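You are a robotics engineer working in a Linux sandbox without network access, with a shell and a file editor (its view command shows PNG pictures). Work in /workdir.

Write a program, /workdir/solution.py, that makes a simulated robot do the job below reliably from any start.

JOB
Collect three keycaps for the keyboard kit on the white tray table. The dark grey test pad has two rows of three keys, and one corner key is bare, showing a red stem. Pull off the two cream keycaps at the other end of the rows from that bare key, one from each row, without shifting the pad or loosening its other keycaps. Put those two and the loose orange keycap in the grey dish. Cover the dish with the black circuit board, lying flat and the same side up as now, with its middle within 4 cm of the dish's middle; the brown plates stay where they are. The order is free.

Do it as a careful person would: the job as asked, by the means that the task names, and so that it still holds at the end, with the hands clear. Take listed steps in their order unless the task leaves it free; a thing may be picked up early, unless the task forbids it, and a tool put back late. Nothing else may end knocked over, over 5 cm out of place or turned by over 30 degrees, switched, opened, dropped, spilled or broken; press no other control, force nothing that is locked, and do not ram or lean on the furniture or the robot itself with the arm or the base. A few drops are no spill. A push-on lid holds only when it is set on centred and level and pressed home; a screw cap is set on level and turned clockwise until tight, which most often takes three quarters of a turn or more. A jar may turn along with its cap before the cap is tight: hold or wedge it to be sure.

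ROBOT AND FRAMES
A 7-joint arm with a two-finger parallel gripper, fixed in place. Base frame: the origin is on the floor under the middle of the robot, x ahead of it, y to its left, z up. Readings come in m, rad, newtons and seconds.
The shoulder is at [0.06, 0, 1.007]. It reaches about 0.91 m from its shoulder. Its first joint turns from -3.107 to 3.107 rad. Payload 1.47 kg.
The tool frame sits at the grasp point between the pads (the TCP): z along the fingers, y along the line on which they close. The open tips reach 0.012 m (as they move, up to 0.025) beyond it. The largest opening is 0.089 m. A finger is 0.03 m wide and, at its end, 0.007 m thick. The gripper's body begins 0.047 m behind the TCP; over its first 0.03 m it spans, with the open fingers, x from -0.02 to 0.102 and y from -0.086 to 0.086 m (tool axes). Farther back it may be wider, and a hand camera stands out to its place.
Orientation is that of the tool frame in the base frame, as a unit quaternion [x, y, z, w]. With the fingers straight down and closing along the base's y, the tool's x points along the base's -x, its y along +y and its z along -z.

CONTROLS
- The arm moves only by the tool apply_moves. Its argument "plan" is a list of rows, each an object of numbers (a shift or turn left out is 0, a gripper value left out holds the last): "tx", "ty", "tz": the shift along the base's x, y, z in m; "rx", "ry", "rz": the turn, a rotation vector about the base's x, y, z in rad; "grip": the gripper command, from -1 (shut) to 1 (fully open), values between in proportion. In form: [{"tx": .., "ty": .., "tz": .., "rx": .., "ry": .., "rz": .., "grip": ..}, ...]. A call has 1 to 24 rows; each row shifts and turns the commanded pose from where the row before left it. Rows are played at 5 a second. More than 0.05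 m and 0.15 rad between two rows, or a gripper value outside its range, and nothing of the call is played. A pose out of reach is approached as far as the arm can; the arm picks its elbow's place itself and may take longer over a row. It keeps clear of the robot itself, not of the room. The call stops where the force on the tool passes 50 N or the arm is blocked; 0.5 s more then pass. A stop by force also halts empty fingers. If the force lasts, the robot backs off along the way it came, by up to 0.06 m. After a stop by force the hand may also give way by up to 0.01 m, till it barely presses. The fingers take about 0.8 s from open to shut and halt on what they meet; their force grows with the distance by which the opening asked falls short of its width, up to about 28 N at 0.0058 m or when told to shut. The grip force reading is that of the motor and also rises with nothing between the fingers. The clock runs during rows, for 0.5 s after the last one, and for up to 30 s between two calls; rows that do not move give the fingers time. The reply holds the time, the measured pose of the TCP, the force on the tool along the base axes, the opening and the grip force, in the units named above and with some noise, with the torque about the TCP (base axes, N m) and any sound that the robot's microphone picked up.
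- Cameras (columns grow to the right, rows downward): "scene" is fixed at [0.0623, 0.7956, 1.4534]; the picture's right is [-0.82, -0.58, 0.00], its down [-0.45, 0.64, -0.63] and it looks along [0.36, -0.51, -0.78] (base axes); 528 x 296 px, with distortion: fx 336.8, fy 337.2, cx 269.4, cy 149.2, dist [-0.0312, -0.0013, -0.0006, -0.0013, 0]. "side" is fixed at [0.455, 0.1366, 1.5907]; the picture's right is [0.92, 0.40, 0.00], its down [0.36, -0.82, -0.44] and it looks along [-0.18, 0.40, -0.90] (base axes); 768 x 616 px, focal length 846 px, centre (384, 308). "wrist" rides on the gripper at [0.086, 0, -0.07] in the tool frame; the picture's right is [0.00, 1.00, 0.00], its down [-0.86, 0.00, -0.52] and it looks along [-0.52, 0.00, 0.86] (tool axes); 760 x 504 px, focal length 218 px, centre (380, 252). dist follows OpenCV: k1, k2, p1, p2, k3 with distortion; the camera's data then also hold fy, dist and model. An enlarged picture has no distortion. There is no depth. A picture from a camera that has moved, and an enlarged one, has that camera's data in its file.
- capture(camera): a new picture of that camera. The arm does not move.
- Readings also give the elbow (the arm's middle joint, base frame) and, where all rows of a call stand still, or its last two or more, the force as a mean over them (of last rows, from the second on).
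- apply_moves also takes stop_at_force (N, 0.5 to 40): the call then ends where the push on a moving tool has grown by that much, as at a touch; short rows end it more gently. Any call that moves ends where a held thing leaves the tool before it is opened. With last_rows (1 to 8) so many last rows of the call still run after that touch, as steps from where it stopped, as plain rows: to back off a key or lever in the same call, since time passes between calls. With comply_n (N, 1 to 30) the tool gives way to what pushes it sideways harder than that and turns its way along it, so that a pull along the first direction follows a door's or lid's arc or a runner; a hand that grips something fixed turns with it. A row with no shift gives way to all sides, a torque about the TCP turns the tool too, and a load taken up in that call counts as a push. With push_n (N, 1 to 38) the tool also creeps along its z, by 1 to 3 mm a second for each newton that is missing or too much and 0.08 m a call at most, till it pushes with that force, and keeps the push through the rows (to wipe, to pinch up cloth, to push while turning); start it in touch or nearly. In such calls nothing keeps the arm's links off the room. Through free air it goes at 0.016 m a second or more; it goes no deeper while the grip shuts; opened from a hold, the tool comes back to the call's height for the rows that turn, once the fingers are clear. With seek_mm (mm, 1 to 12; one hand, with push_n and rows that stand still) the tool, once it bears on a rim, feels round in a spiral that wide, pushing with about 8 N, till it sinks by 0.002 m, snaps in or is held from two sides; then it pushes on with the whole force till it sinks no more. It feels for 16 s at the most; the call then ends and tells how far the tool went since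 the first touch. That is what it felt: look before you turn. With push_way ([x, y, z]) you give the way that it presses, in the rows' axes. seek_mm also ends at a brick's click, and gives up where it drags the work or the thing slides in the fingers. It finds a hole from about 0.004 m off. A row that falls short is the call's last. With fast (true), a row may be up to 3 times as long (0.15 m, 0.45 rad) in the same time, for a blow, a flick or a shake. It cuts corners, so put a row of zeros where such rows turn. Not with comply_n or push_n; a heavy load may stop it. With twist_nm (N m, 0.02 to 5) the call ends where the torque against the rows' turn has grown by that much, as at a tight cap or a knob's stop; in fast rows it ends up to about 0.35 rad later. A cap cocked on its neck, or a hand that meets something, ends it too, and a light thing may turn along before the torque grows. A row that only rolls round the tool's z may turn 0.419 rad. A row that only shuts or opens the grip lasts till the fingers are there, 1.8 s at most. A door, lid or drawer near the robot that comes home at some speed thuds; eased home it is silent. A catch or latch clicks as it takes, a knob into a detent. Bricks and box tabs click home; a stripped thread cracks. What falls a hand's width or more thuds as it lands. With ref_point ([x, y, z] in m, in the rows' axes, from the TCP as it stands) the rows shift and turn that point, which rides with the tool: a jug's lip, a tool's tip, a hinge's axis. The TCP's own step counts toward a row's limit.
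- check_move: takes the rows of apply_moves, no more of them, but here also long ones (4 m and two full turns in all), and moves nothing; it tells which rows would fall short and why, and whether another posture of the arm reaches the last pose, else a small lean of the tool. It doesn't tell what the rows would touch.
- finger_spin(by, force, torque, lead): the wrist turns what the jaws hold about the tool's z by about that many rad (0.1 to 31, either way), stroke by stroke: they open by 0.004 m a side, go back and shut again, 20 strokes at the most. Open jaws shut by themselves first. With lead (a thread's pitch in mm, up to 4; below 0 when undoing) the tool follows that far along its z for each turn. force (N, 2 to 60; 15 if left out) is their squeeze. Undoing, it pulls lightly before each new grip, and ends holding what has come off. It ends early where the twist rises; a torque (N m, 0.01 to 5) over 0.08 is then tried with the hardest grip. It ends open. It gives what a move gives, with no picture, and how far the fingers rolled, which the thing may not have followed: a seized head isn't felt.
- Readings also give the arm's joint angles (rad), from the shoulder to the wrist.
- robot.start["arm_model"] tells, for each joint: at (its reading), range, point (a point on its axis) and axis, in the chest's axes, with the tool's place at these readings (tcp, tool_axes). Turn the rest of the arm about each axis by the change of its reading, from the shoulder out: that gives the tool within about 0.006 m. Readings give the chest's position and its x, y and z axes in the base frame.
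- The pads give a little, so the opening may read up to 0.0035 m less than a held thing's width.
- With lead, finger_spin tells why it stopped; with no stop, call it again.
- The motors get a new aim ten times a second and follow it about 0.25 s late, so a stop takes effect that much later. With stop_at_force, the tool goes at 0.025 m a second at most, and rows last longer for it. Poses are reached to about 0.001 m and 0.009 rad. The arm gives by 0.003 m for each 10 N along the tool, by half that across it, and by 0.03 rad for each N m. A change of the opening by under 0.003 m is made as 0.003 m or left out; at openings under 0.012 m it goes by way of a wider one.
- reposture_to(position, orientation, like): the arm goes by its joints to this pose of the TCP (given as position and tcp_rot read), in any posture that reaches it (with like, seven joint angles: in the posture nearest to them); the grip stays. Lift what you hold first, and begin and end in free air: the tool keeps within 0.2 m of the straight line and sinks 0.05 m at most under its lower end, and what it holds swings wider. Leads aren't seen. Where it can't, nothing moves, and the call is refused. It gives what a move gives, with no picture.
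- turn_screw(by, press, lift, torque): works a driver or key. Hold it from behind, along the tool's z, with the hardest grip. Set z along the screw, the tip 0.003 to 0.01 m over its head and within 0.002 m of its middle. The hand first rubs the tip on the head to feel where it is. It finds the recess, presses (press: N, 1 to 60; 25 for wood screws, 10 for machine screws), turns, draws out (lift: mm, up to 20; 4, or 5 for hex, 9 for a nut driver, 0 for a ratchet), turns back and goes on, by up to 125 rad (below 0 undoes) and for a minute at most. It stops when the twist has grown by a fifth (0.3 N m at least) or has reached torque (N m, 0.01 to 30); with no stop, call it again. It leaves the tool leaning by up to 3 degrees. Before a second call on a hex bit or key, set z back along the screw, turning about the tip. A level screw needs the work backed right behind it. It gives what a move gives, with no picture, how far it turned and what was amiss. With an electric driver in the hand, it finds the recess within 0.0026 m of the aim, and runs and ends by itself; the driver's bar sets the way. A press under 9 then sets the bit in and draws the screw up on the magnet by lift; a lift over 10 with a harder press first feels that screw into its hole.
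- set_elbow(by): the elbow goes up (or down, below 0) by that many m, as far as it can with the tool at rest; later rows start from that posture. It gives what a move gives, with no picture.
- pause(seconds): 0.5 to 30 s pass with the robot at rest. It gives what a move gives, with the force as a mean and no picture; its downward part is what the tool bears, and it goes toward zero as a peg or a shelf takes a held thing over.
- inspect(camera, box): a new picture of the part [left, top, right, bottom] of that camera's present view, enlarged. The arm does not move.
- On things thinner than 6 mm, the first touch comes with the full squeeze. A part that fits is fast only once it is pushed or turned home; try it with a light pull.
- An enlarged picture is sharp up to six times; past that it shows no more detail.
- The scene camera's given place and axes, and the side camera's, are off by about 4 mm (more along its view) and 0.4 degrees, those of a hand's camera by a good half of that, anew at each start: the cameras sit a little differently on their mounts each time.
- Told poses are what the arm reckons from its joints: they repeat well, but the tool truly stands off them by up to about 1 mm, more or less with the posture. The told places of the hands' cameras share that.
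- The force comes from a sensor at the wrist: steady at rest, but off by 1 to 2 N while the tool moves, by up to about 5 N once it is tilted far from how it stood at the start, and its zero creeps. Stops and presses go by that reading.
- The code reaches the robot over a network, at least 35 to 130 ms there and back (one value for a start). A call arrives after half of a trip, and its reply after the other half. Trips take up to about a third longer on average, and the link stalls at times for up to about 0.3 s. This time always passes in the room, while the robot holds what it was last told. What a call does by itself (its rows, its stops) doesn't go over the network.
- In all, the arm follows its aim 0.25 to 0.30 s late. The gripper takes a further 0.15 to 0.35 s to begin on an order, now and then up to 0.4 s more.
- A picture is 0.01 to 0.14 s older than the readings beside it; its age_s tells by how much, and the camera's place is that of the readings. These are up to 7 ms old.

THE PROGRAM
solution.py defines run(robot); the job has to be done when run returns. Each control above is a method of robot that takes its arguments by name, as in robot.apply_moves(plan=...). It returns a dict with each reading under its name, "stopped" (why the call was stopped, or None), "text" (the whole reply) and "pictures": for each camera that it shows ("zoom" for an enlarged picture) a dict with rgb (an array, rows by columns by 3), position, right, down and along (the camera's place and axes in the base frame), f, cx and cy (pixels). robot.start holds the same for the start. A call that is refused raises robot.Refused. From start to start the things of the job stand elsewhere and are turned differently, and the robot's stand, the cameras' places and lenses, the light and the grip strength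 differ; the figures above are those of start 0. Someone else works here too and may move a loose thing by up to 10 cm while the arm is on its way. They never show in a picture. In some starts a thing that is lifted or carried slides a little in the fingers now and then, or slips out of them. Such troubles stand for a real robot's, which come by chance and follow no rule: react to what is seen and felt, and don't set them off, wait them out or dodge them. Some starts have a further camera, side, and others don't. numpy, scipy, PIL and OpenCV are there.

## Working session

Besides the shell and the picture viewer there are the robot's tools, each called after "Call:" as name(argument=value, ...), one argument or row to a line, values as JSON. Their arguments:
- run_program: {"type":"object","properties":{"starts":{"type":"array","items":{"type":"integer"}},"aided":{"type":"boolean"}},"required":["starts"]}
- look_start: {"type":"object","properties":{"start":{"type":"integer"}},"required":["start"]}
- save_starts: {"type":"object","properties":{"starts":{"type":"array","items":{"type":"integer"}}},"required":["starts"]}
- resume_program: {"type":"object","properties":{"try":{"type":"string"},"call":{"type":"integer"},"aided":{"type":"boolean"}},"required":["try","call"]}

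Start 0 reads:
clock: 0.0
position: [0.3726, 0.1679, 1.0124]
tcp_rot: [0.0, 1.0, 0.0, 0.0]
ft_force: [0.0, 0.0, 0.0]
wrist_torque: [0.0, 0.0, 0.0]
gripper_width: 0.0888
gripper_force: 0.0
joint angles: [1.152, -0.497, -0.548, 2.306, -0.262, 1.279, -2.405]
elbow: [0.0439, -0.1032, 1.2859]
chest position: [0.0, 0.0, 1.0069]
chest axes: [[1.0, 0.0, 0.0], [0.0, 1.0, 0.0], [0.0, 0.0, 1.0]]
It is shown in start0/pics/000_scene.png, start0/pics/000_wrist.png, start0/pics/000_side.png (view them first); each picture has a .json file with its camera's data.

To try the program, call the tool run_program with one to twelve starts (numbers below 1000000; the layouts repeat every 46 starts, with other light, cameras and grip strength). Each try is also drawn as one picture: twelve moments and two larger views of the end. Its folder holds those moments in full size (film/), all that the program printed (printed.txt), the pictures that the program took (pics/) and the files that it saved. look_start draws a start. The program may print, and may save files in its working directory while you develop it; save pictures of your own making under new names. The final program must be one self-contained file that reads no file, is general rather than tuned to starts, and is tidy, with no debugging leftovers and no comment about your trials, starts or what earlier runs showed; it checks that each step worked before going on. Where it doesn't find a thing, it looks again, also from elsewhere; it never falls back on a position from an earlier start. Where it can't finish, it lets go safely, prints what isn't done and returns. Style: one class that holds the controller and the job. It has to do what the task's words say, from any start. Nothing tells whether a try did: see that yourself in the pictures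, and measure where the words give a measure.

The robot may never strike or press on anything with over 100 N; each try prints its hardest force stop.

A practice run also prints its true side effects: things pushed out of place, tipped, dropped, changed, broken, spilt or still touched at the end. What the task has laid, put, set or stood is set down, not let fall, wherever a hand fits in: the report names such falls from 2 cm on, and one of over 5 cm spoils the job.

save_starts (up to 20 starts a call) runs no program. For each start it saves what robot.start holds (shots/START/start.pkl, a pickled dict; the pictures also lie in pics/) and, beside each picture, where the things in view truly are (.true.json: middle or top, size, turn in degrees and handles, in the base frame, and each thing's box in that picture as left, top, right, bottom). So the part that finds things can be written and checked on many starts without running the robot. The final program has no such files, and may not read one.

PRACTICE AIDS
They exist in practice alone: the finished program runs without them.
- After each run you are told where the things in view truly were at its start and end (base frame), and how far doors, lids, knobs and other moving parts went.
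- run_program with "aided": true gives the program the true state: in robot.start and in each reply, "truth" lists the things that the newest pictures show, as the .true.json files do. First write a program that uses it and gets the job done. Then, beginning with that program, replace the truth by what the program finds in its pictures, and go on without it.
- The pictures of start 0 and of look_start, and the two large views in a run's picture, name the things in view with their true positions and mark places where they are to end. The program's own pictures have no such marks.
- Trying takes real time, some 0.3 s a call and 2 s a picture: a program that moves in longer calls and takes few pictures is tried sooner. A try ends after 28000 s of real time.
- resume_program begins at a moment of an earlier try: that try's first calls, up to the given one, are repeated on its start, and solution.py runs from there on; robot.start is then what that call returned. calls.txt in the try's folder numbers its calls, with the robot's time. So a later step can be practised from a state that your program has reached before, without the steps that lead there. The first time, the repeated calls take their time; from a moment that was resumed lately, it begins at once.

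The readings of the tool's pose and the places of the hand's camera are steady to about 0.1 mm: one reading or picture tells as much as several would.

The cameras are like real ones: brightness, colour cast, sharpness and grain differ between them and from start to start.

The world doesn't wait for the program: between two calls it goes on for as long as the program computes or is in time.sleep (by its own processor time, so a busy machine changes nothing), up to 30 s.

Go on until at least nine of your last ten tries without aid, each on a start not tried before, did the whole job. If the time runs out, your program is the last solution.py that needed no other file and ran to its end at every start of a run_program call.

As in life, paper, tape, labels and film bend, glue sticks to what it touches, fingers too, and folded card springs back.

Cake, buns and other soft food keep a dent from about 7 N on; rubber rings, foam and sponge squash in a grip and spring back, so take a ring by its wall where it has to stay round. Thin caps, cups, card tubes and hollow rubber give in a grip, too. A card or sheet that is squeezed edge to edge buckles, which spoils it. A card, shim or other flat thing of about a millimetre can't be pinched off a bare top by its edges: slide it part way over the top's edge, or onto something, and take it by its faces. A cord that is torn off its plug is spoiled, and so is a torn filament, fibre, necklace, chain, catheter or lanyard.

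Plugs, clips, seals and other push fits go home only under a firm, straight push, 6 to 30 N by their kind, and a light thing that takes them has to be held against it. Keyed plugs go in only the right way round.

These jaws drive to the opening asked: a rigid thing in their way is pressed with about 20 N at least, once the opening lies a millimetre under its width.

```bash
cd /workdir; ls -laR . | head -50; for f in start0/pics/*.json; do echo $f; cat $f; echo; done; nproc; free -g; python3 -c "import cv2, scipy, numpy; print(cv2.__version__, scipy.__version__, numpy.__version__)"; python3 --version
```

```text
.:
total 16
drwxr-xr-x  4 agent agent 4096 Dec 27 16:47 .
drwxr-xr-x 22 root  root  4096 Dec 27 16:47 ..
drwxr-xr-x  2 agent agent 4096 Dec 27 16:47 pics
drwxr-xr-x  3 agent agent 4096 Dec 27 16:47 start0

./pics:
total 8
drwxr-xr-x 2 agent agent 4096 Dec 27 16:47 .
drwxr-xr-x 4 agent agent 4096 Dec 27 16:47 ..

./start0:
total 12
drwxr-xr-x 3 agent agent 4096 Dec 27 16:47 .
drwxr-xr-x 4 agent agent 4096 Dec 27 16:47 ..
drwxr-xr-x 2 agent agent 4096 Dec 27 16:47 pics

./start0/pics:
total 1472
drwxr-xr-x 2 agent agent   4096 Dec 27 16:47 .
drwxr-xr-x 3 agent agent   4096 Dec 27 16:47 ..
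-rw-r--r-- 1 agent agent    280 Jan  1  1970 000_scene.json
-rw-r--r-- 1 agent agent 266699 Jan  1  1970 000_scene.png
-rw-r--r-- 1 agent agent    196 Jan  1  1970 000_side.json
-rw-r--r-- 1 agent agent 652820 Jan  1  1970 000_side.png
-rw-r--r-- 1 agent agent    195 Jan  1  1970 000_wrist.json
-rw-r--r-- 1 agent agent 559257 Jan  1  1970 000_wrist.png
start0/pics/000_scene.json
{"position": [0.0623, 0.7956, 1.4534], "right": [-0.8172, -0.5764, 0.0], "down": [-0.4499, 0.6377, -0.6252], "along": [0.3604, -0.5109, -0.7804], "f": 336.8, "cx": 269.4, "cy": 149.2, "fy": 337.2, "dist": [-0.0312, -0.0013, -0.0006, -0.0013, 0], "model": "radial", "age_s": 0.089}
start0/pics/000_side.json
{"position": [0.455, 0.1366, 1.5907], "right": [0.9168, 0.3993, 0.0], "down": [0.3585, -0.8232, -0.4402], "along": [-0.1758, 0.4036, -0.8979], "f": 846.2, "cx": 384.0, "cy": 308.0, "age_s": 0.083}
start0/pics/000_wrist.json
{"position": [0.2873, 0.1675, 1.0834], "right": [-0.0008, 1.0, 0.0002], "down": [0.8552, 0.0006, 0.5182], "along": [0.5182, 0.0006, -0.8552], "f": 218.5, "cx": 380.0, "cy": 252.0, "age_s": 0.068}
2
               total        used        free      shared  buff/cache   available
Mem:               3           0           3           0           0           3
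Swap:              0           0           0
4.12.0 1.16.1 2.3.5
Python 3.13.15
```

View /workdir/start0/pics/000_scene.png

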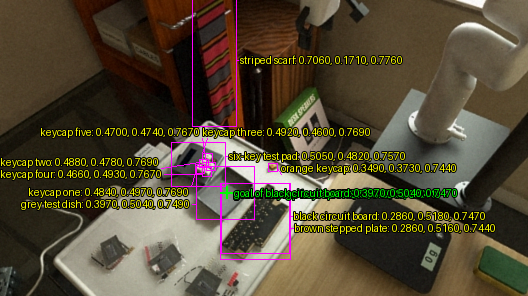

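View /workdir/start0/pics/000_wrist.png

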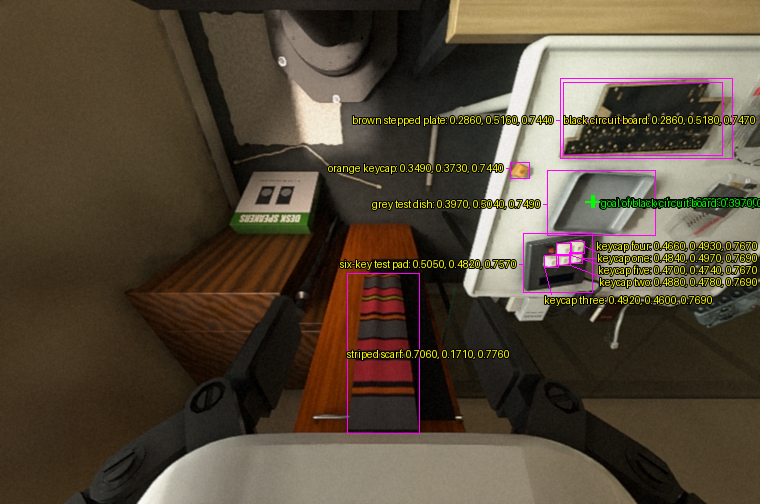

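View /workdir/start0/pics/000_side.png

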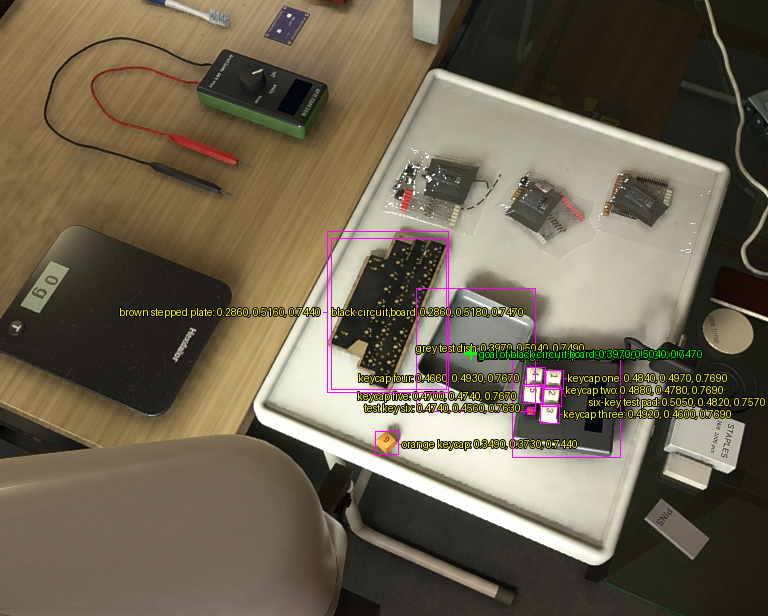

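Call:
save_starts(
  starts=[0,1,2,3,4,5,6,7,8,9,10,11,12,13,14,15,16,17,18,19],
)

```text
shots/0: start.pkl, pics/000_scene.true.json, pics/000_wrist.true.json, pics/000_side.true.json
shots/1: start.pkl, pics/000_scene.true.json, pics/000_wrist.true.json, pics/000_side.true.json
shots/2: start.pkl, pics/000_scene.true.json, pics/000_wrist.true.json, pics/000_side.true.json
shots/3: start.pkl, pics/000_scene.true.json, pics/000_wrist.true.json, pics/000_side.true.json
shots/4: start.pkl, pics/000_scene.true.json, pics/000_wrist.true.json, pics/000_side.true.json
shots/5: start.pkl, pics/000_scene.true.json, pics/000_wrist.true.json, pics/000_side.true.json
shots/6: start.pkl, pics/000_scene.true.json, pics/000_wrist.true.json, pics/000_side.true.json
shots/7: start.pkl, pics/000_scene.true.json, pics/000_wrist.true.json, pics/000_side.true.json
shots/8: start.pkl, pics/000_scene.true.json, pics/000_wrist.true.json, pics/000_side.true.json
shots/9: start.pkl, pics/000_scene.true.json, pics/000_wrist.true.json, pics/000_side.true.json
shots/10: start.pkl, pics/000_scene.true.json, pics/000_wrist.true.json, pics/000_side.true.json
shots/11: start.pkl, pics/000_scene.true.json, pics/000_wrist.true.json, pics/000_side.true.json
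shots/12: start.pkl, pics/000_scene.true.json, pics/000_wrist.true.json, pics/000_side.true.json
shots/13: start.pkl, pics/000_scene.true.json, pics/000_wrist.true.json, pics/000_side.true.json
shots/14: start.pkl, pics/000_scene.true.json, pics/000_wrist.true.json, pics/000_side.true.json
shots/15: start.pkl, pics/000_scene.true.json, pics/000_wrist.true.json, pics/000_side.true.json
shots/16: start.pkl, pics/000_scene.true.json, pics/000_wrist.true.json, pics/000_side.true.json
shots/17: start.pkl, pics/000_scene.true.json, pics/000_wrist.true.json, pics/000_side.true.json
shots/18: start.pkl, pics/000_scene.true.json, pics/000_wrist.true.json, pics/000_side.true.json
shots/19: start.pkl, pics/000_scene.true.json, pics/000_wrist.true.json, pics/000_side.true.json
```

```bash
cd /workdir; ls -R shots/0 shots/1; python3 -c "
import json,pickle
for c in ['scene','wrist','side']:
    d=json.load(open(f'shots/0/pics/000_{c}.true.json'))
    print(c)
    for t in (d if isinstance(d,list) else d.items()): print('  ',t)
s=pickle.load(open('shots/0/start.pkl','rb'))
for k,v in s.items():
    if k!='pictures': print(k, v)
for k,v in s['pictures'].items(): print(k,{a:(b if a!='rgb' else b.shape) for a,b in v.items()})
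"
```

```text
shots/0:
pics
start.pkl

shots/0/pics:
000_scene.json
000_scene.png
000_scene.true.json
000_side.json
000_side.png
000_side.true.json
000_wrist.json
000_wrist.png
000_wrist.true.json

shots/1:
pics
start.pkl

shots/1/pics:
000_scene.json
000_scene.png
000_scene.true.json
000_side.json
000_side.png
000_side.true.json
000_wrist.json
000_wrist.png
000_wrist.true.json
scene
   ('time_s', 0.0)
   ('things', [{'name': 'keycap four', 'centre': [0.466, 0.493, 0.767], 'size': [0.018, 0.018, 0.009], 'yaw': -78.0, 'tilt': 7, 'foot_top_z': [0.761, 0.773], 'box': [202, 167, 211, 176]}, {'name': 'test dish', 'top': [0.397, 0.504, 0.744], 'size': [0.109, 0.089], 'yaw': -93.0}, {'name': 'keycap one', 'centre': [0.484, 0.497, 0.769], 'size': [0.018, 0.018, 0.009], 'yaw': -78.0, 'tilt': 7, 'foot_top_z': [0.764, 0.775], 'box': [195, 164, 204, 173]}, {'name': 'orange keycap', 'centre': [0.349, 0.373, 0.744], 'size': [0.018, 0.018, 0.009], 'yaw': 158.0, 'tilt': 0, 'foot_top_z': [0.74, 0.749], 'box': [268, 163, 277, 171]}, {'name': 'black circuit board', 'centre': [0.286, 0.518, 0.747], 'size': [0.188, 0.082, 0.002], 'yaw': -90.0, 'tilt': 0, 'foot_top_z': [0.746, 0.748], 'box': [221, 183, 289, 253]}, {'name': 'grey test dish', 'centre': [0.397, 0.504, 0.749], 'size': [0.115, 0.095, 0.018], 'yaw': -93.0, 'tilt': 0, 'foot_top_z': [0.74, 0.758], 'box': [196, 166, 254, 219]}, {'name': 'six-key test pad', 'centre': [0.505, 0.482, 0.757], 'size': [0.1, 0.1, 0.023], 'yaw': -78.0, 'tilt': 7, 'foot_top_z': [0.74, 0.774], 'box': [171, 142, 225, 186]}, {'name': 'test key six', 'centre': [0.474, 0.456, 0.763], 'handles': [[0.474, 0.456, 0.768]], 'moves': 'slides', 'axis': [0.12, 0.03, -0.99], 'now': -0.0, 'shut_open': [0.0, 0.004]}, {'name': 'keycap three', 'centre': [0.492, 0.46, 0.769],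 'size': [0.018, 0.018, 0.009], 'yaw': -78.0, 'tilt': 7, 'foot_top_z': [0.764, 0.775], 'box': [202, 153, 212, 162]}, {'name': 'keycap five', 'centre': [0.47, 0.474, 0.767], 'size': [0.018, 0.018, 0.009], 'yaw': -78.0, 'tilt': 7, 'foot_top_z': [0.761, 0.773], 'box': [206, 162, 215, 170]}, {'name': 'keycap two', 'centre': [0.488, 0.478, 0.769], 'size': [0.018, 0.018, 0.009], 'yaw': -78.0, 'tilt': 7, 'foot_top_z': [0.764, 0.775], 'box': [199, 159, 208, 167]}, {'name': 'striped scarf', 'centre': [0.706, 0.171, 0.776], 'corners': [[0.713, 0.115, 0.558], [0.713, 0.226, 0.978], [0.698, 0.226, 0.978], [0.699, 0.116, 0.977]], 'top_z': 0.987, 'box': [192, -6, 236, 126]}, {'name': 'brown stepped plate', 'centre': [0.286, 0.516, 0.744], 'size': [0.189, 0.09, 0.003], 'yaw': -90.0, 'tilt': 0, 'foot_top_z': [0.743, 0.746], 'box': [220, 183, 290, 259]}])
wrist
   ('time_s', 0.0)
   ('things', [{'name': 'keycap four', 'centre': [0.466, 0.493, 0.767], 'size': [0.018, 0.018, 0.009], 'yaw': -78.0, 'tilt': 7, 'foot_top_z': [0.761, 0.773], 'box': [570, 241, 584, 253]}, {'name': 'test dish', 'top': [0.397, 0.504, 0.744], 'size': [0.109, 0.089], 'yaw': -93.0}, {'name': 'keycap one', 'centre': [0.484, 0.497, 0.769], 'size': [0.018, 0.018, 0.009], 'yaw': -78.0, 'tilt': 7, 'foot_top_z': [0.764, 0.775], 'box': [569, 252, 582, 263]}, {'name': 'orange keycap', 'centre': [0.349, 0.373, 0.744], 'size': [0.018, 0.018, 0.009], 'yaw': 158.0, 'tilt': 0, 'foot_top_z': [0.74, 0.749], 'box': [510, 162, 529, 178]}, {'name': 'black circuit board', 'centre': [0.286, 0.518, 0.747], 'size': [0.188, 0.082, 0.002], 'yaw': -90.0, 'tilt': 0, 'foot_top_z': [0.746, 0.748], 'box': [563, 82, 722, 155]}, {'name': 'grey test dish', 'centre': [0.397, 0.504, 0.749], 'size': [0.115, 0.095, 0.018], 'yaw': -93.0, 'tilt': 0, 'foot_top_z':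 [0.74, 0.758], 'box': [547, 170, 655, 235]}, {'name': 'six-key test pad', 'centre': [0.505, 0.482, 0.757], 'size': [0.1, 0.1, 0.023], 'yaw': -78.0, 'tilt': 7, 'foot_top_z': [0.74, 0.774], 'box': [523, 233, 592, 292]}, {'name': 'test key six', 'centre': [0.474, 0.456, 0.763], 'handles': [[0.474, 0.456, 0.768]], 'moves': 'slides', 'axis': [0.12, 0.03, -0.99], 'now': -0.0, 'shut_open': [0.0, 0.004]}, {'name': 'keycap three', 'centre': [0.492, 0.46, 0.769], 'size': [0.018, 0.018, 0.009], 'yaw': -78.0, 'tilt': 7, 'foot_top_z': [0.764, 0.775], 'box': [544, 255, 558, 267]}, {'name': 'keycap five', 'centre': [0.47, 0.474, 0.767], 'size': [0.018, 0.018, 0.009], 'yaw': -78.0, 'tilt': 7, 'foot_top_z': [0.761, 0.773], 'box': [556, 243, 571, 255]}, {'name': 'keycap two', 'centre': [0.488, 0.478, 0.769], 'size': [0.018, 0.018, 0.009], 'yaw': -78.0, 'tilt': 7, 'foot_top_z': [0.764, 0.775], 'box': [556, 254, 570, 265]}, {'name': 'striped scarf', 'centre': [0.706, 0.171, 0.776], 'corners': [[0.713, 0.115, 0.558], [0.713, 0.226, 0.978], [0.698, 0.226, 0.978], [0.699, 0.116, 0.977]], 'top_z': 0.987, 'box': [347, 273, 419, 433]}, {'name': 'brown stepped plate', 'centre': [0.286, 0.516, 0.744], 'size': [0.189, 0.09, 0.003], 'yaw': -90.0, 'tilt': 0, 'foot_top_z': [0.743, 0.746], 'box': [560, 78, 732, 158]}])
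side
   ('time_s', 0.0)
   ('things', [{'name': 'keycap four', 'centre': [0.466, 0.493, 0.767], 'size': [0.018, 0.018, 0.009], 'yaw': -78.0, 'tilt': 7, 'foot_top_z': [0.761, 0.773], 'box': [526, 367, 545, 386]}, {'name': 'test dish', 'top': [0.397, 0.504, 0.744], 'size': [0.109, 0.089], 'yaw': -93.0}, {'name': 'keycap one', 'centre': [0.484, 0.497, 0.769], 'size': [0.018, 0.018, 0.009], 'yaw': -78.0, 'tilt': 7, 'foot_top_z': [0.764, 0.775], 'box': [544, 370, 563, 389]}, {'name': 'orange keycap', 'centre': [0.349, 0.373, 0.744], 'size': [0.018, 0.018, 0.009], 'yaw': 158.0, 'tilt': 0, 'foot_top_z': [0.74, 0.749], 'box': [375, 431, 398, 454]}, {'name': 'black circuit board', 'centre': [0.286, 0.518, 0.747], 'size': [0.188, 0.082, 0.002], 'yaw': -90.0, 'tilt': 0, 'foot_top_z': [0.746, 0.748], 'box': [331, 238, 446, 389]}, {'name': 'grey test dish', 'centre': [0.397, 0.504, 0.749], 'size': [0.115, 0.095, 0.018], 'yaw': -93.0, 'tilt': 0, 'foot_top_z': [0.74, 0.758], 'box': [416, 288, 535, 411]}, {'name': 'six-key test pad', 'centre': [0.505, 0.482, 0.757], 'size': [0.1, 0.1, 0.023], 'yaw': -78.0, 'tilt': 7, 'foot_top_z': [0.74, 0.774], 'box': [512, 352, 620, 457]}, {'name': 'test key six', 'centre': [0.474, 0.456, 0.763], 'handles': [[0.474, 0.456, 0.768]], 'moves': 'slides', 'axis': [0.12, 0.03, -0.99], 'now': -0.0, 'shut_open': [0.0, 0.004], 'box': [527, 407, 534, 414]}, {'name': 'keycap three', 'centre': [0.492, 0.46, 0.769], 'size': [0.018, 0.018, 0.009], 'yaw': -78.0, 'tilt': 7, 'foot_top_z': [0.764, 0.775], 'box': [540, 404, 559, 423]}, {'name': 'keycap five', 'centre': [0.47, 0.474, 0.767], 'size': [0.018, 0.018, 0.009], 'yaw': -78.0, 'tilt': 7, 'foot_top_z': [0.761, 0.773], 'box': [523, 384, 543, 403]}, {'name': 'keycap two', 'centre': [0.488, 0.478, 0.769], 'size': [0.018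, 0.018, 0.009], 'yaw': -78.0, 'tilt': 7, 'foot_top_z': [0.764, 0.775], 'box': [542, 387, 561, 406]}, {'name': 'striped scarf', 'centre': [0.706, 0.171, 0.776], 'corners': [[0.713, 0.115, 0.558], [0.713, 0.226, 0.978], [0.698, 0.226, 0.978], [0.699, 0.116, 0.977]], 'top_z': 0.987}, {'name': 'brown stepped plate', 'centre': [0.286, 0.516, 0.744], 'size': [0.189, 0.09, 0.003], 'yaw': -90.0, 'tilt': 0, 'foot_top_z': [0.743, 0.746], 'box': [327, 231, 448, 392]}])
stopped None
text clock: 0.0
position: [0.3726, 0.1679, 1.0124]
tcp_rot: [0.0, 1.0, 0.0, 0.0]
ft_force: [0.0, 0.0, 0.0]
wrist_torque: [0.0, 0.0, 0.0]
gripper_width: 0.0888
gripper_force: 0.0
joint angles: [1.152, -0.497, -0.548, 2.306, -0.262, 1.279, -2.405]
elbow: [0.0439, -0.1032, 1.2859]
chest position: [0.0, 0.0, 1.0069]
chest axes: [[1.0, 0.0, 0.0], [0.0, 1.0, 0.0], [0.0, 0.0, 1.0]]
clock 0.0
position [0.3726, 0.1679, 1.0124]
tcp_rot [0.0, 1.0, 0.0, 0.0]
ft_force [0.0, 0.0, 0.0]
wrist_torque [0.0, 0.0, 0.0]
gripper_width 0.0888
gripper_force 0.0
joint angles [1.152, -0.497, -0.548, 2.306, -0.262, 1.279, -2.405]
elbow [0.0439, -0.1032, 1.2859]
chest position [0.0, 0.0, 1.0069]
chest axes [[1.0, 0.0, 0.0], [0.0, 1.0, 0.0], [0.0, 0.0, 1.0]]
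arm_model {'at': [1.15157, -0.49794, -0.54751, 2.3061, -0.2625, 1.2802, -2.40489], 'range': [[-3.05433, 3.05433], [-2.02458, 2.05949], [-3.05433, 3.05433], [-0.05236, 3.15905], [-3.05433, 3.05433], [-1.65806, 3.10669], [-3.05433, 3.05433]], 'point': [[0.06, 0.0, 0.0], [0.06, 0.0, 0.0], [0.003, -0.1278, 0.2574], [0.044, -0.103, 0.2788], [0.3164, 0.117, 0.2523], [0.3164, 0.117, 0.2523], [0.3727, 0.168, 0.1552]], 'axis': [[0.0, 0.0, 1.0], [-0.9134, 0.4071, 0.0], [-0.1945, -0.4363, 0.8785], [-0.5937, 0.7653, 0.2486], [0.7095, 0.6436, -0.2869], [-0.6719, 0.7406, 0.0], [-0.0002, -0.0002, -1.0]], 'slides': [False, False, False, False, False, False, False], 'tcp': [0.3727, 0.168, 0.0054], 'tool_axes': [[-1.0, -0.0001, 0.0002], [-0.0001, 1.0, -0.0002], [-0.0002, -0.0002, -1.0]]}
scene {'position': array([0.0623, 0.7956, 1.4534]), 'right': array([-0.8172, -0.5764,  0.    ]), 'down': array([-0.4499,  0.6377, -0.6252]), 'along': array([ 0.3604, -0.5109, -0.7804]), 'f': 336.8, 'cx': 269.4, 'cy': 149.2, 'fy': 337.2, 'dist': array([-0.0312, -0.0013, -0.0006, -0.0013,  0.    ]), 'model': 'radial', 'age_s': 0.089, 'rgb': (296, 528, 3)}
wrist {'position': array([0.2873, 0.1675, 1.0834]), 'right': array([-8.e-04,  1.e+00,  2.e-04]), 'down': array([8.552e-01, 6.000e-04, 5.182e-01]), 'along': array([ 5.182e-01,  6.000e-04, -8.552e-01]), 'f': 218.5, 'cx': 380.0, 'cy': 252.0, 'age_s': 0.068, 'rgb': (504, 760, 3)}
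side {'position': array([0.455 , 0.1366, 1.5907]), 'right': array([0.9168, 0.3993, 0.    ]), 'down': array([ 0.3585, -0.8232, -0.4402]), 'along': array([-0.1758,  0.4036, -0.8979]), 'f': 846.2, 'cx': 384.0, 'cy': 308.0, 'age_s': 0.083, 'rgb': (616, 768, 3)}
```

Call:
save_starts(
  starts=[20,21,22,23,24,25,26,27,28,29,30,31,32,33,34,35,36,37,38,39],
)

```text
shots/20: start.pkl, pics/000_scene.true.json, pics/000_wrist.true.json, pics/000_side.true.json
shots/21: start.pkl, pics/000_scene.true.json, pics/000_wrist.true.json, pics/000_side.true.json
shots/22: start.pkl, pics/000_scene.true.json, pics/000_wrist.true.json, pics/000_side.true.json
shots/23: start.pkl, pics/000_scene.true.json, pics/000_wrist.true.json, pics/000_side.true.json
shots/24: start.pkl, pics/000_scene.true.json, pics/000_wrist.true.json, pics/000_side.true.json
shots/25: start.pkl, pics/000_scene.true.json, pics/000_wrist.true.json, pics/000_side.true.json
shots/26: start.pkl, pics/000_scene.true.json, pics/000_wrist.true.json, pics/000_side.true.json
shots/27: start.pkl, pics/000_scene.true.json, pics/000_wrist.true.json, pics/000_side.true.json
shots/28: start.pkl, pics/000_scene.true.json, pics/000_wrist.true.json, pics/000_side.true.json
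shots/29: start.pkl, pics/000_scene.true.json, pics/000_wrist.true.json, pics/000_side.true.json
shots/30: start.pkl, pics/000_scene.true.json, pics/000_wrist.true.json, pics/000_side.true.json
shots/31: start.pkl, pics/000_scene.true.json, pics/000_wrist.true.json, pics/000_side.true.json
shots/32: start.pkl, pics/000_scene.true.json, pics/000_wrist.true.json, pics/000_side.true.json
shots/33: start.pkl, pics/000_scene.true.json, pics/000_wrist.true.json, pics/000_side.true.json
shots/34: start.pkl, pics/000_scene.true.json, pics/000_wrist.true.json, pics/000_side.true.json
shots/35: start.pkl, pics/000_scene.true.json, pics/000_wrist.true.json, pics/000_side.true.json
shots/36: start.pkl, pics/000_scene.true.json, pics/000_wrist.true.json, pics/000_side.true.json
shots/37: start.pkl, pics/000_scene.true.json, pics/000_wrist.true.json, pics/000_side.true.json
shots/38: start.pkl, pics/000_scene.true.json, pics/000_wrist.true.json, pics/000_side.true.json
shots/39: start.pkl, pics/000_scene.true.json, pics/000_wrist.true.json, pics/000_side.true.json
```

Call:
save_starts(
  starts=[40,41,42,43,44,45,46,47,48,49,50,51],
)

```text
shots/40: start.pkl, pics/000_scene.true.json, pics/000_wrist.true.json, pics/000_side.true.json
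shots/41: start.pkl, pics/000_scene.true.json, pics/000_wrist.true.json, pics/000_side.true.json
shots/42: start.pkl, pics/000_scene.true.json, pics/000_wrist.true.json, pics/000_side.true.json
shots/43: start.pkl, pics/000_scene.true.json, pics/000_wrist.true.json, pics/000_side.true.json
shots/44: start.pkl, pics/000_scene.true.json, pics/000_wrist.true.json, pics/000_side.true.json
shots/45: start.pkl, pics/000_scene.true.json, pics/000_wrist.true.json, pics/000_side.true.json
shots/46: start.pkl, pics/000_scene.true.json, pics/000_wrist.true.json, pics/000_side.true.json
shots/47: start.pkl, pics/000_scene.true.json, pics/000_wrist.true.json, pics/000_side.true.json
shots/48: start.pkl, pics/000_scene.true.json, pics/000_wrist.true.json, pics/000_side.true.json
shots/49: start.pkl, pics/000_scene.true.json, pics/000_wrist.true.json, pics/000_side.true.json
shots/50: start.pkl, pics/000_scene.true.json, pics/000_wrist.true.json, pics/000_side.true.json
shots/51: start.pkl, pics/000_scene.true.json, pics/000_wrist.true.json, pics/000_side.true.json
```

```bash
cd /workdir; mkdir -p dev; cat > dev/common.py <<'EOF'
import json,pickle,glob,os,numpy as np,cv2
def load(i):
    s=pickle.load(open(f'/workdir/shots/{i}/start.pkl','rb'))
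    T={}
    for f in glob.glob(f'/workdir/shots/{i}/pics/*.true.json'):
        for t in json.load(open(f))['things']: T.setdefault(t['name'],t)
    return s,T
EOF
python3 -c "
import sys; sys.path.insert(0,'dev')
from common import *
names=set()
for i in range(52):
    s,T=load(i); names|=set(T)
    g=lambda n:(T[n]['centre'],T[n].get('yaw')) if n in T else None
    print(i,list(s['pictures']),s['position'],s['tcp_rot'],s['chest position'][2])
    print('    pad',g('six-key test pad'),'dish',g('grey test dish'),'board',g('black circuit board'),'or',g('orange keycap'))
print(names)
"
```

```text
0 ['scene', 'wrist', 'side'] [0.3726, 0.1679, 1.0124] [0.0, 1.0, 0.0, 0.0] 1.0069
    pad ([0.505, 0.482, 0.757], -78.0) dish ([0.397, 0.504, 0.749], -93.0) board ([0.286, 0.518, 0.747], -90.0) or ([0.349, 0.373, 0.744], 158.0)
1 ['scene', 'wrist', 'side'] [0.2641, 0.4477, 0.993] [0.0, 1.0, 0.0, 0.0] 1.0069
    pad ([0.47, 0.5, 0.751], 0.0) dish ([0.361, 0.627, 0.749], -91.0) board ([0.237, 0.568, 0.747], -90.0) or ([0.338, 0.468, 0.744], 92.0)
2 ['scene', 'wrist', 'side'] [0.3955, 0.3281, 0.9627] [0.0, 1.0, 0.0, 0.0] 1.007
    pad ([0.52, 0.45, 0.751], 0.0) dish ([0.405, 0.5, 0.749], -90.0) board ([0.287, 0.518, 0.747], -90.0) or ([0.409, 0.385, 0.744], -156.0)
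3 ['scene', 'wrist', 'side'] [0.1743, 0.359, 0.9797] [0.0, 1.0, 0.0, 0.0] 1.007
    pad ([0.57, 0.5, 0.751], 0.0) dish ([0.455, 0.55, 0.749], -90.0) board ([0.337, 0.568, 0.747], -90.0) or ([0.493, 0.442, 0.744], 58.0)
4 ['scene', 'wrist', 'side'] [0.1723, 0.3869, 0.9767] [0.0, 1.0, 0.0, 0.0] 1.0071
    pad ([0.57, 0.45, 0.751], 0.0) dish ([0.455, 0.5, 0.749], -90.0) board ([0.337, 0.518, 0.747], -90.0) or ([0.473, 0.375, 0.744], -29.0)
5 ['scene', 'wrist', 'side'] [0.073, 0.4003, 0.9969] [-0.001, 1.0, 0.0, 0.001] 1.0069
    pad ([0.47, 0.45, 0.751], 0.0) dish ([0.355, 0.5, 0.749], -90.0) board ([0.237, 0.518, 0.747], -90.0) or ([0.372, 0.37, 0.744], 70.0)
6 ['scene', 'wrist', 'side'] [0.4329, 0.3132, 0.9971] [-0.001, 1.0, -0.001, 0.0] 1.0071
    pad ([0.47, 0.45, 0.751], 0.0) dish ([0.355, 0.5, 0.749], -90.0) board ([0.237, 0.518, 0.747], -90.0) or ([0.414, 0.368, 0.744], -180.0)
7 ['scene', 'wrist', 'side'] [0.133, 0.4636, 1.0141] [0.001, 1.0, 0.0, 0.0] 1.007
    pad ([0.58, 0.421, 0.752], -90.0) dish ([0.455, 0.5, 0.749], -90.0) board ([0.337, 0.518, 0.747], -90.0) or ([0.48, 0.393, 0.744], -30.0)
8 ['scene', 'wrist', 'side'] [-0.0362, 0.5005, 0.964] [0.001, 1.0, 0.0, 0.0] 1.007
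    pad ([0.474, 0.433, 0.751], 85.0) dish ([0.355, 0.5, 0.749], -90.0) board ([0.237, 0.518, 0.747], -90.0) or ([0.324, 0.374, 0.744], 30.0)
9 ['scene', 'wrist', 'side'] [0.4698, 0.2535, 0.9651] [0.001, 1.0, 0.0, -0.001] 1.007
    pad ([0.52, 0.45, 0.751], 0.0) dish ([0.405, 0.5, 0.749], -90.0) board ([0.287, 0.518, 0.747], -90.0) or ([0.405, 0.404, 0.744], 18.0)
10 ['scene', 'wrist', 'side'] [0.24, 0.356, 0.995] [-0.001, 1.0, 0.0, 0.0] 1.007
    pad ([0.476, 0.445, 0.751], 100.0) dish ([0.355, 0.5, 0.749], -90.0) board ([0.237, 0.518, 0.747], -90.0) or ([0.368, 0.415, 0.744], 83.0)
11 ['scene', 'wrist', 'side'] [0.2532, 0.2505, 0.9486] [0.0, 1.0, 0.0, 0.0] 1.0071
    pad ([0.57, 0.45, 0.751], 0.0) dish ([0.455, 0.5, 0.749], -90.0) board ([0.337, 0.518, 0.747], -90.0) or ([0.386, 0.378, 0.744], 81.0)
12 ['scene', 'wrist', 'side'] [0.4356, 0.3089, 1.0238] [0.0, 1.0, 0.0, 0.0] 1.007
    pad ([0.57, 0.45, 0.751], 0.0) dish ([0.455, 0.5, 0.749], -90.0) board ([0.337, 0.518, 0.747], -90.0) or ([0.394, 0.396, 0.744], -2.0)
13 ['scene', 'wrist', 'side'] [0.2868, 0.3889, 1.0518] [-0.001, 1.0, 0.0, 0.0] 1.0069
    pad ([0.47, 0.45, 0.751], 0.0) dish ([0.355, 0.5, 0.749], -90.0) board ([0.237, 0.518, 0.747], -90.0) or ([0.309, 0.39, 0.744], -150.0)
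14 ['scene', 'wrist', 'side'] [0.2532, 0.4661, 1.0128] [0.001, 1.0, 0.0, 0.0] 1.0071
    pad ([0.47, 0.45, 0.751], 0.0) dish ([0.372, 0.582, 0.749], -88.0) board ([0.236, 0.518, 0.747], -90.0) or ([0.37, 0.375, 0.744], -143.0)
15 ['scene', 'wrist', 'side'] [0.3957, 0.3185, 0.9896] [0.001, 1.0, 0.001, 0.0] 1.0069
    pad ([0.52, 0.5, 0.751], 0.0) dish ([0.405, 0.55, 0.749], -90.0) board ([0.287, 0.568, 0.747], -90.0) or ([0.363, 0.418, 0.744], -93.0)
16 ['scene', 'wrist', 'side'] [0.0506, 0.4013, 0.9477] [0.0, 1.0, 0.0, 0.0] 1.0072
    pad ([0.52, 0.45, 0.751], 0.0) dish ([0.408, 0.577, 0.749], -93.0) board ([0.287, 0.518, 0.747], -90.0) or ([0.412, 0.387, 0.744], -21.0)
17 ['scene', 'wrist', 'side'] [0.2739, 0.3165, 0.9459] [0.0, 1.0, -0.001, -0.001] 1.0071
    pad ([0.47, 0.45, 0.751], 0.0) dish ([0.355, 0.5, 0.749], -90.0) board ([0.237, 0.518, 0.747], -90.0) or ([0.363, 0.414, 0.744], 139.0)
18 ['scene', 'wrist', 'side'] [0.1866, 0.4671, 0.9928] [0.0, 1.0, 0.0, 0.0] 1.0069
    pad ([0.52, 0.45, 0.751], 0.0) dish ([0.405, 0.5, 0.749], -90.0) board ([0.287, 0.518, 0.747], -90.0) or ([0.402, 0.386, 0.744], -168.0)
19 ['scene', 'wrist', 'side'] [0.0907, 0.405, 0.9979] [0.001, 1.0, -0.001, -0.001] 1.007
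    pad ([0.52, 0.45, 0.751], 0.0) dish ([0.405, 0.5, 0.749], -90.0) board ([0.287, 0.518, 0.747], -90.0) or ([0.358, 0.389, 0.744], 6.0)
20 ['scene', 'wrist', 'side'] [0.2018, 0.3914, 1.0308] [0.0, 1.0, 0.0, 0.0] 1.0071
    pad ([0.52, 0.5, 0.751], 0.0) dish ([0.405, 0.55, 0.749], -90.0) board ([0.287, 0.568, 0.747], -90.0) or ([0.345, 0.421, 0.744], 64.0)
21 ['scene', 'wrist', 'side'] [0.4479, 0.2908, 1.0414] [0.0, 1.0, 0.0, 0.0] 1.007
    pad ([0.57, 0.45, 0.751], 0.0) dish ([0.455, 0.5, 0.749], -90.0) board ([0.337, 0.518, 0.747], -90.0) or ([0.476, 0.403, 0.744], 125.0)
22 ['scene', 'wrist', 'side'] [0.3811, 0.151, 1.0226] [0.0, 1.0, 0.0, 0.0] 1.0069
    pad ([0.47, 0.5, 0.751], 0.0) dish ([0.355, 0.55, 0.749], -90.0) board ([0.236, 0.568, 0.747], -90.0) or ([0.371, 0.425, 0.744], 86.0)
23 ['scene', 'wrist', 'side'] [0.4606, 0.0444, 1.011] [0.001, 1.0, 0.0, 0.0] 1.0072
    pad ([0.52, 0.45, 0.751], 0.0) dish ([0.405, 0.5, 0.749], -90.0) board ([0.287, 0.518, 0.747], -90.0) or ([0.398, 0.418, 0.744], -103.0)
24 ['scene', 'wrist', 'side'] [0.4604, 0.0451, 1.02] [0.001, 1.0, 0.0, 0.0] 1.0071
    pad ([0.57, 0.45, 0.751], 0.0) dish ([0.447, 0.527, 0.749], 88.0) board ([0.337, 0.518, 0.747], -90.0) or ([0.46, 0.4, 0.744], 143.0)
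25 ['scene', 'wrist', 'side'] [0.1067, 0.5022, 0.9629] [0.0, 1.0, 0.0, 0.0] 1.0069
    pad ([0.57, 0.45, 0.751], 0.0) dish ([0.455, 0.5, 0.749], -90.0) board ([0.337, 0.518, 0.747], -90.0) or ([0.449, 0.389, 0.744], 155.0)
26 ['scene', 'wrist', 'side'] [0.232, 0.2741, 1.0087] [0.001, 1.0, 0.0, 0.0] 1.0069
    pad ([0.57, 0.5, 0.751], 0.0) dish ([0.444, 0.601, 0.749], -90.0) board ([0.337, 0.568, 0.747], -90.0) or ([0.465, 0.46, 0.744], -130.0)
27 ['scene', 'wrist', 'side'] [0.1594, 0.4821, 1.0388] [0.0, 1.0, 0.0, 0.0] 1.007
    pad ([0.52, 0.45, 0.751], 0.0) dish ([0.405, 0.5, 0.749], -90.0) board ([0.287, 0.518, 0.747], -90.0) or ([0.437, 0.405, 0.744], 4.0)
28 ['scene', 'wrist', 'side'] [0.2338, 0.2949, 0.9532] [0.001, 1.0, 0.001, 0.0] 1.0071
    pad ([0.533, 0.478, 0.751], 89.0) dish ([0.404, 0.5, 0.749], -90.0) board ([0.286, 0.518, 0.747], -90.0) or ([0.457, 0.396, 0.744], 102.0)
29 ['scene', 'wrist', 'side'] [0.3258, 0.2727, 1.0092] [0.0, 1.0, 0.0, 0.0] 1.007
    pad ([0.52, 0.45, 0.751], 0.0) dish ([0.397, 0.565, 0.749], 88.0) board ([0.287, 0.518, 0.747], -90.0) or ([0.401, 0.419, 0.744], 71.0)
30 ['scene', 'wrist', 'side'] [0.0134, 0.5249, 0.986] [0.001, 1.0, 0.0, 0.0] 1.007
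    pad ([0.57, 0.45, 0.751], 0.0) dish ([0.455, 0.5, 0.749], -90.0) board ([0.336, 0.518, 0.747], -90.0) or ([0.498, 0.37, 0.745], 32.0)
31 ['scene', 'wrist', 'side'] [0.4605, 0.0469, 0.9617] [0.001, 1.0, 0.001, 0.0] 1.0071
    pad ([0.57, 0.45, 0.751], 0.0) dish ([0.454, 0.514, 0.749], -86.0) board ([0.337, 0.518, 0.747], -90.0) or ([0.425, 0.373, 0.744], 48.0)
32 ['scene', 'wrist', 'side'] [0.443, 0.1312, 1.0267] [0.0, 1.0, -0.001, 0.001] 1.0068
    pad ([0.47, 0.5, 0.751], 0.0) dish ([0.355, 0.55, 0.749], -90.0) board ([0.237, 0.568, 0.747], -90.0) or ([0.38, 0.452, 0.744], 99.0)
33 ['scene', 'wrist', 'side'] [0.4374, 0.3061, 1.013] [0.0, 1.0, 0.0, 0.0] 1.0071
    pad ([0.42, 0.55, 0.751], 0.0) dish ([0.305, 0.6, 0.749], -90.0) board ([0.187, 0.618, 0.747], -90.0) or ([0.317, 0.507, 0.744], -123.0)
34 ['scene', 'wrist', 'side'] [0.2608, 0.2954, 0.9832] [0.0, 1.0, 0.0, 0.0] 1.007
    pad ([0.525, 0.423, 0.751], -10.0) dish ([0.428, 0.564, 0.749], -90.0) board ([0.286, 0.518, 0.747], -90.0) or ([0.352, 0.397, 0.744], -89.0)
35 ['scene', 'wrist', 'side'] [0.426, 0.0991, 1.0086] [0.0, 1.0, 0.0, 0.0] 1.0068
    pad ([0.52, 0.45, 0.751], 0.0) dish ([0.42, 0.581, 0.749], -89.0) board ([0.287, 0.518, 0.747], -90.0) or ([0.436, 0.387, 0.744], -93.0)
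36 ['scene', 'wrist', 'side'] [0.1946, 0.452, 1.0058] [0.0, 1.0, 0.0, 0.0] 1.007
    pad ([0.52, 0.45, 0.751], 0.0) dish ([0.405, 0.5, 0.749], -90.0) board ([0.287, 0.518, 0.747], -90.0) or ([0.409, 0.374, 0.744], 93.0)
37 ['scene', 'wrist', 'side'] [0.3543, 0.1505, 0.9687] [-0.001, 1.0, 0.0, 0.001] 1.007
    pad ([0.32, 0.45, 0.751], 0.0) dish ([0.205, 0.5, 0.749], -90.0) board ([0.087, 0.518, 0.747], -90.0) or ([0.209, 0.417, 0.744], -159.0)
38 ['scene', 'wrist', 'side'] [0.1038, 0.4075, 0.9526] [0.001, 1.0, -0.001, -0.001] 1.0072
    pad ([0.47, 0.45, 0.751], 0.0) dish ([0.355, 0.5, 0.749], -90.0) board ([0.237, 0.518, 0.747], -90.0) or ([0.379, 0.406, 0.744], -104.0)
39 ['scene', 'wrist', 'side'] [0.3533, 0.3509, 1.0418] [-0.001, 1.0, 0.0, 0.0] 1.007
    pad ([0.52, 0.45, 0.751], 0.0) dish ([0.405, 0.5, 0.749], -90.0) board ([0.286, 0.518, 0.747], -90.0) or ([0.395, 0.387, 0.744], 173.0)
40 ['scene', 'wrist', 'side'] [0.2629, 0.3286, 0.9841] [0.0, 1.0, 0.0, 0.0] 1.0071
    pad ([0.52, 0.5, 0.751], 0.0) dish ([0.405, 0.55, 0.749], -90.0) board ([0.287, 0.568, 0.747], -90.0) or ([0.339, 0.442, 0.744], 16.0)
41 ['scene', 'wrist', 'side'] [0.0371, 0.509, 0.9927] [0.0, 1.0, 0.0, -0.001] 1.007
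    pad ([0.475, 0.482, 0.751], 101.0) dish ([0.353, 0.5, 0.749], -90.0) board ([0.236, 0.518, 0.747], -90.0) or ([0.304, 0.372, 0.744], 21.0)
42 ['scene', 'wrist', 'side'] [0.365, 0.1419, 0.9962] [0.0, 1.0, 0.0, 0.0] 1.0072
    pad ([0.57, 0.45, 0.751], 0.0) dish ([0.455, 0.5, 0.749], -90.0) board ([0.337, 0.518, 0.747], -90.0) or ([0.441, 0.371, 0.745], -54.0)
43 ['scene', 'wrist', 'side'] [0.2197, 0.3119, 1.0226] [0.001, 1.0, 0.0, 0.0] 1.0069
    pad ([0.52, 0.45, 0.751], 0.0) dish ([0.409, 0.554, 0.749], 91.0) board ([0.286, 0.518, 0.747], -90.0) or ([0.374, 0.377, 0.744], 158.0)
44 ['scene', 'wrist', 'side'] [0.2204, 0.4299, 1.0154] [0.0, 1.0, 0.0, 0.0] 1.007
    pad ([0.52, 0.45, 0.751], 0.0) dish ([0.405, 0.5, 0.749], -90.0) board ([0.287, 0.518, 0.747], -90.0) or ([0.354, 0.414, 0.744], -96.0)
45 ['scene', 'wrist', 'side'] [0.3388, 0.3187, 0.993] [0.001, 1.0, 0.0, 0.0] 1.007
    pad ([0.58, 0.427, 0.751], 1.0) dish ([0.455, 0.5, 0.749], -90.0) board ([0.337, 0.518, 0.747], -90.0) or ([0.48, 0.367, 0.744], -89.0)
46 ['scene', 'wrist', 'side'] [0.4588, 0.0696, 0.9609] [0.001, 1.0, 0.002, 0.001] 1.0071
    pad ([0.505, 0.482, 0.757], -78.0) dish ([0.397, 0.504, 0.749], -93.0) board ([0.287, 0.518, 0.747], -90.0) or ([0.349, 0.373, 0.744], 158.0)
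47 ['scene', 'wrist', 'side'] [0.1366, 0.4635, 0.9601] [0.0, 1.0, 0.0, 0.0] 1.007
    pad ([0.47, 0.5, 0.751], 0.0) dish ([0.361, 0.627, 0.749], -91.0) board ([0.237, 0.568, 0.747], -90.0) or ([0.338, 0.468, 0.744], 92.0)
48 ['scene', 'wrist', 'side'] [0.4595, 0.0561, 0.9737] [0.0, 1.0, 0.0, -0.001] 1.007
    pad ([0.52, 0.45, 0.751], 0.0) dish ([0.405, 0.5, 0.749], -90.0) board ([0.287, 0.518, 0.747], -90.0) or ([0.409, 0.385, 0.744], -156.0)
49 ['scene', 'wrist', 'side'] [0.3712, 0.1247, 0.9692] [0.0, 1.0, 0.0, 0.0] 1.0069
    pad ([0.57, 0.5, 0.751], 0.0) dish ([0.455, 0.55, 0.749], -90.0) board ([0.337, 0.568, 0.747], -90.0) or ([0.493, 0.442, 0.744], 58.0)
50 ['scene', 'wrist', 'side'] [0.2436, 0.3059, 0.9474] [-0.001, 1.0, 0.0, 0.0] 1.0069
    pad ([0.57, 0.45, 0.751], 0.0) dish ([0.455, 0.5, 0.749], -90.0) board ([0.336, 0.518, 0.747], -90.0) or ([0.473, 0.375, 0.744], -28.0)
51 ['scene', 'wrist', 'side'] [0.4494, 0.2882, 0.974] [0.001, 1.0, 0.0, -0.001] 1.0069
    pad ([0.47, 0.45, 0.751], 0.0) dish ([0.355, 0.5, 0.749], -90.0) board ([0.237, 0.518, 0.747], -90.0) or ([0.372, 0.37, 0.744], 70.0)
{'black test lead', 'six-key test pad plug', 'red test lead', 'narrow red and cream diode strip', 'keycap four', 'audio jack', 'black probe', 'wide clear parts bag', 'test key six', 'keycap two', 'keycap five', 'flat pin box', 'brass standoff', 'grey test dish', 'keycap one', 'brown stepped plate', 'kitchen scale tare button', 'black circuit board', 'black shawl', 'red probe', 'six-key test pad', 'test dish', 'meter dial', 'brown storage carton', 'short light strip', 'reset switch', 'kitchen scale', 'orange keycap', 'green multimeter', 'sponge', 'white eraser', '12-way socket strip', 'keycap three', 'six-key test pad cord', 'striped scarf'}
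```

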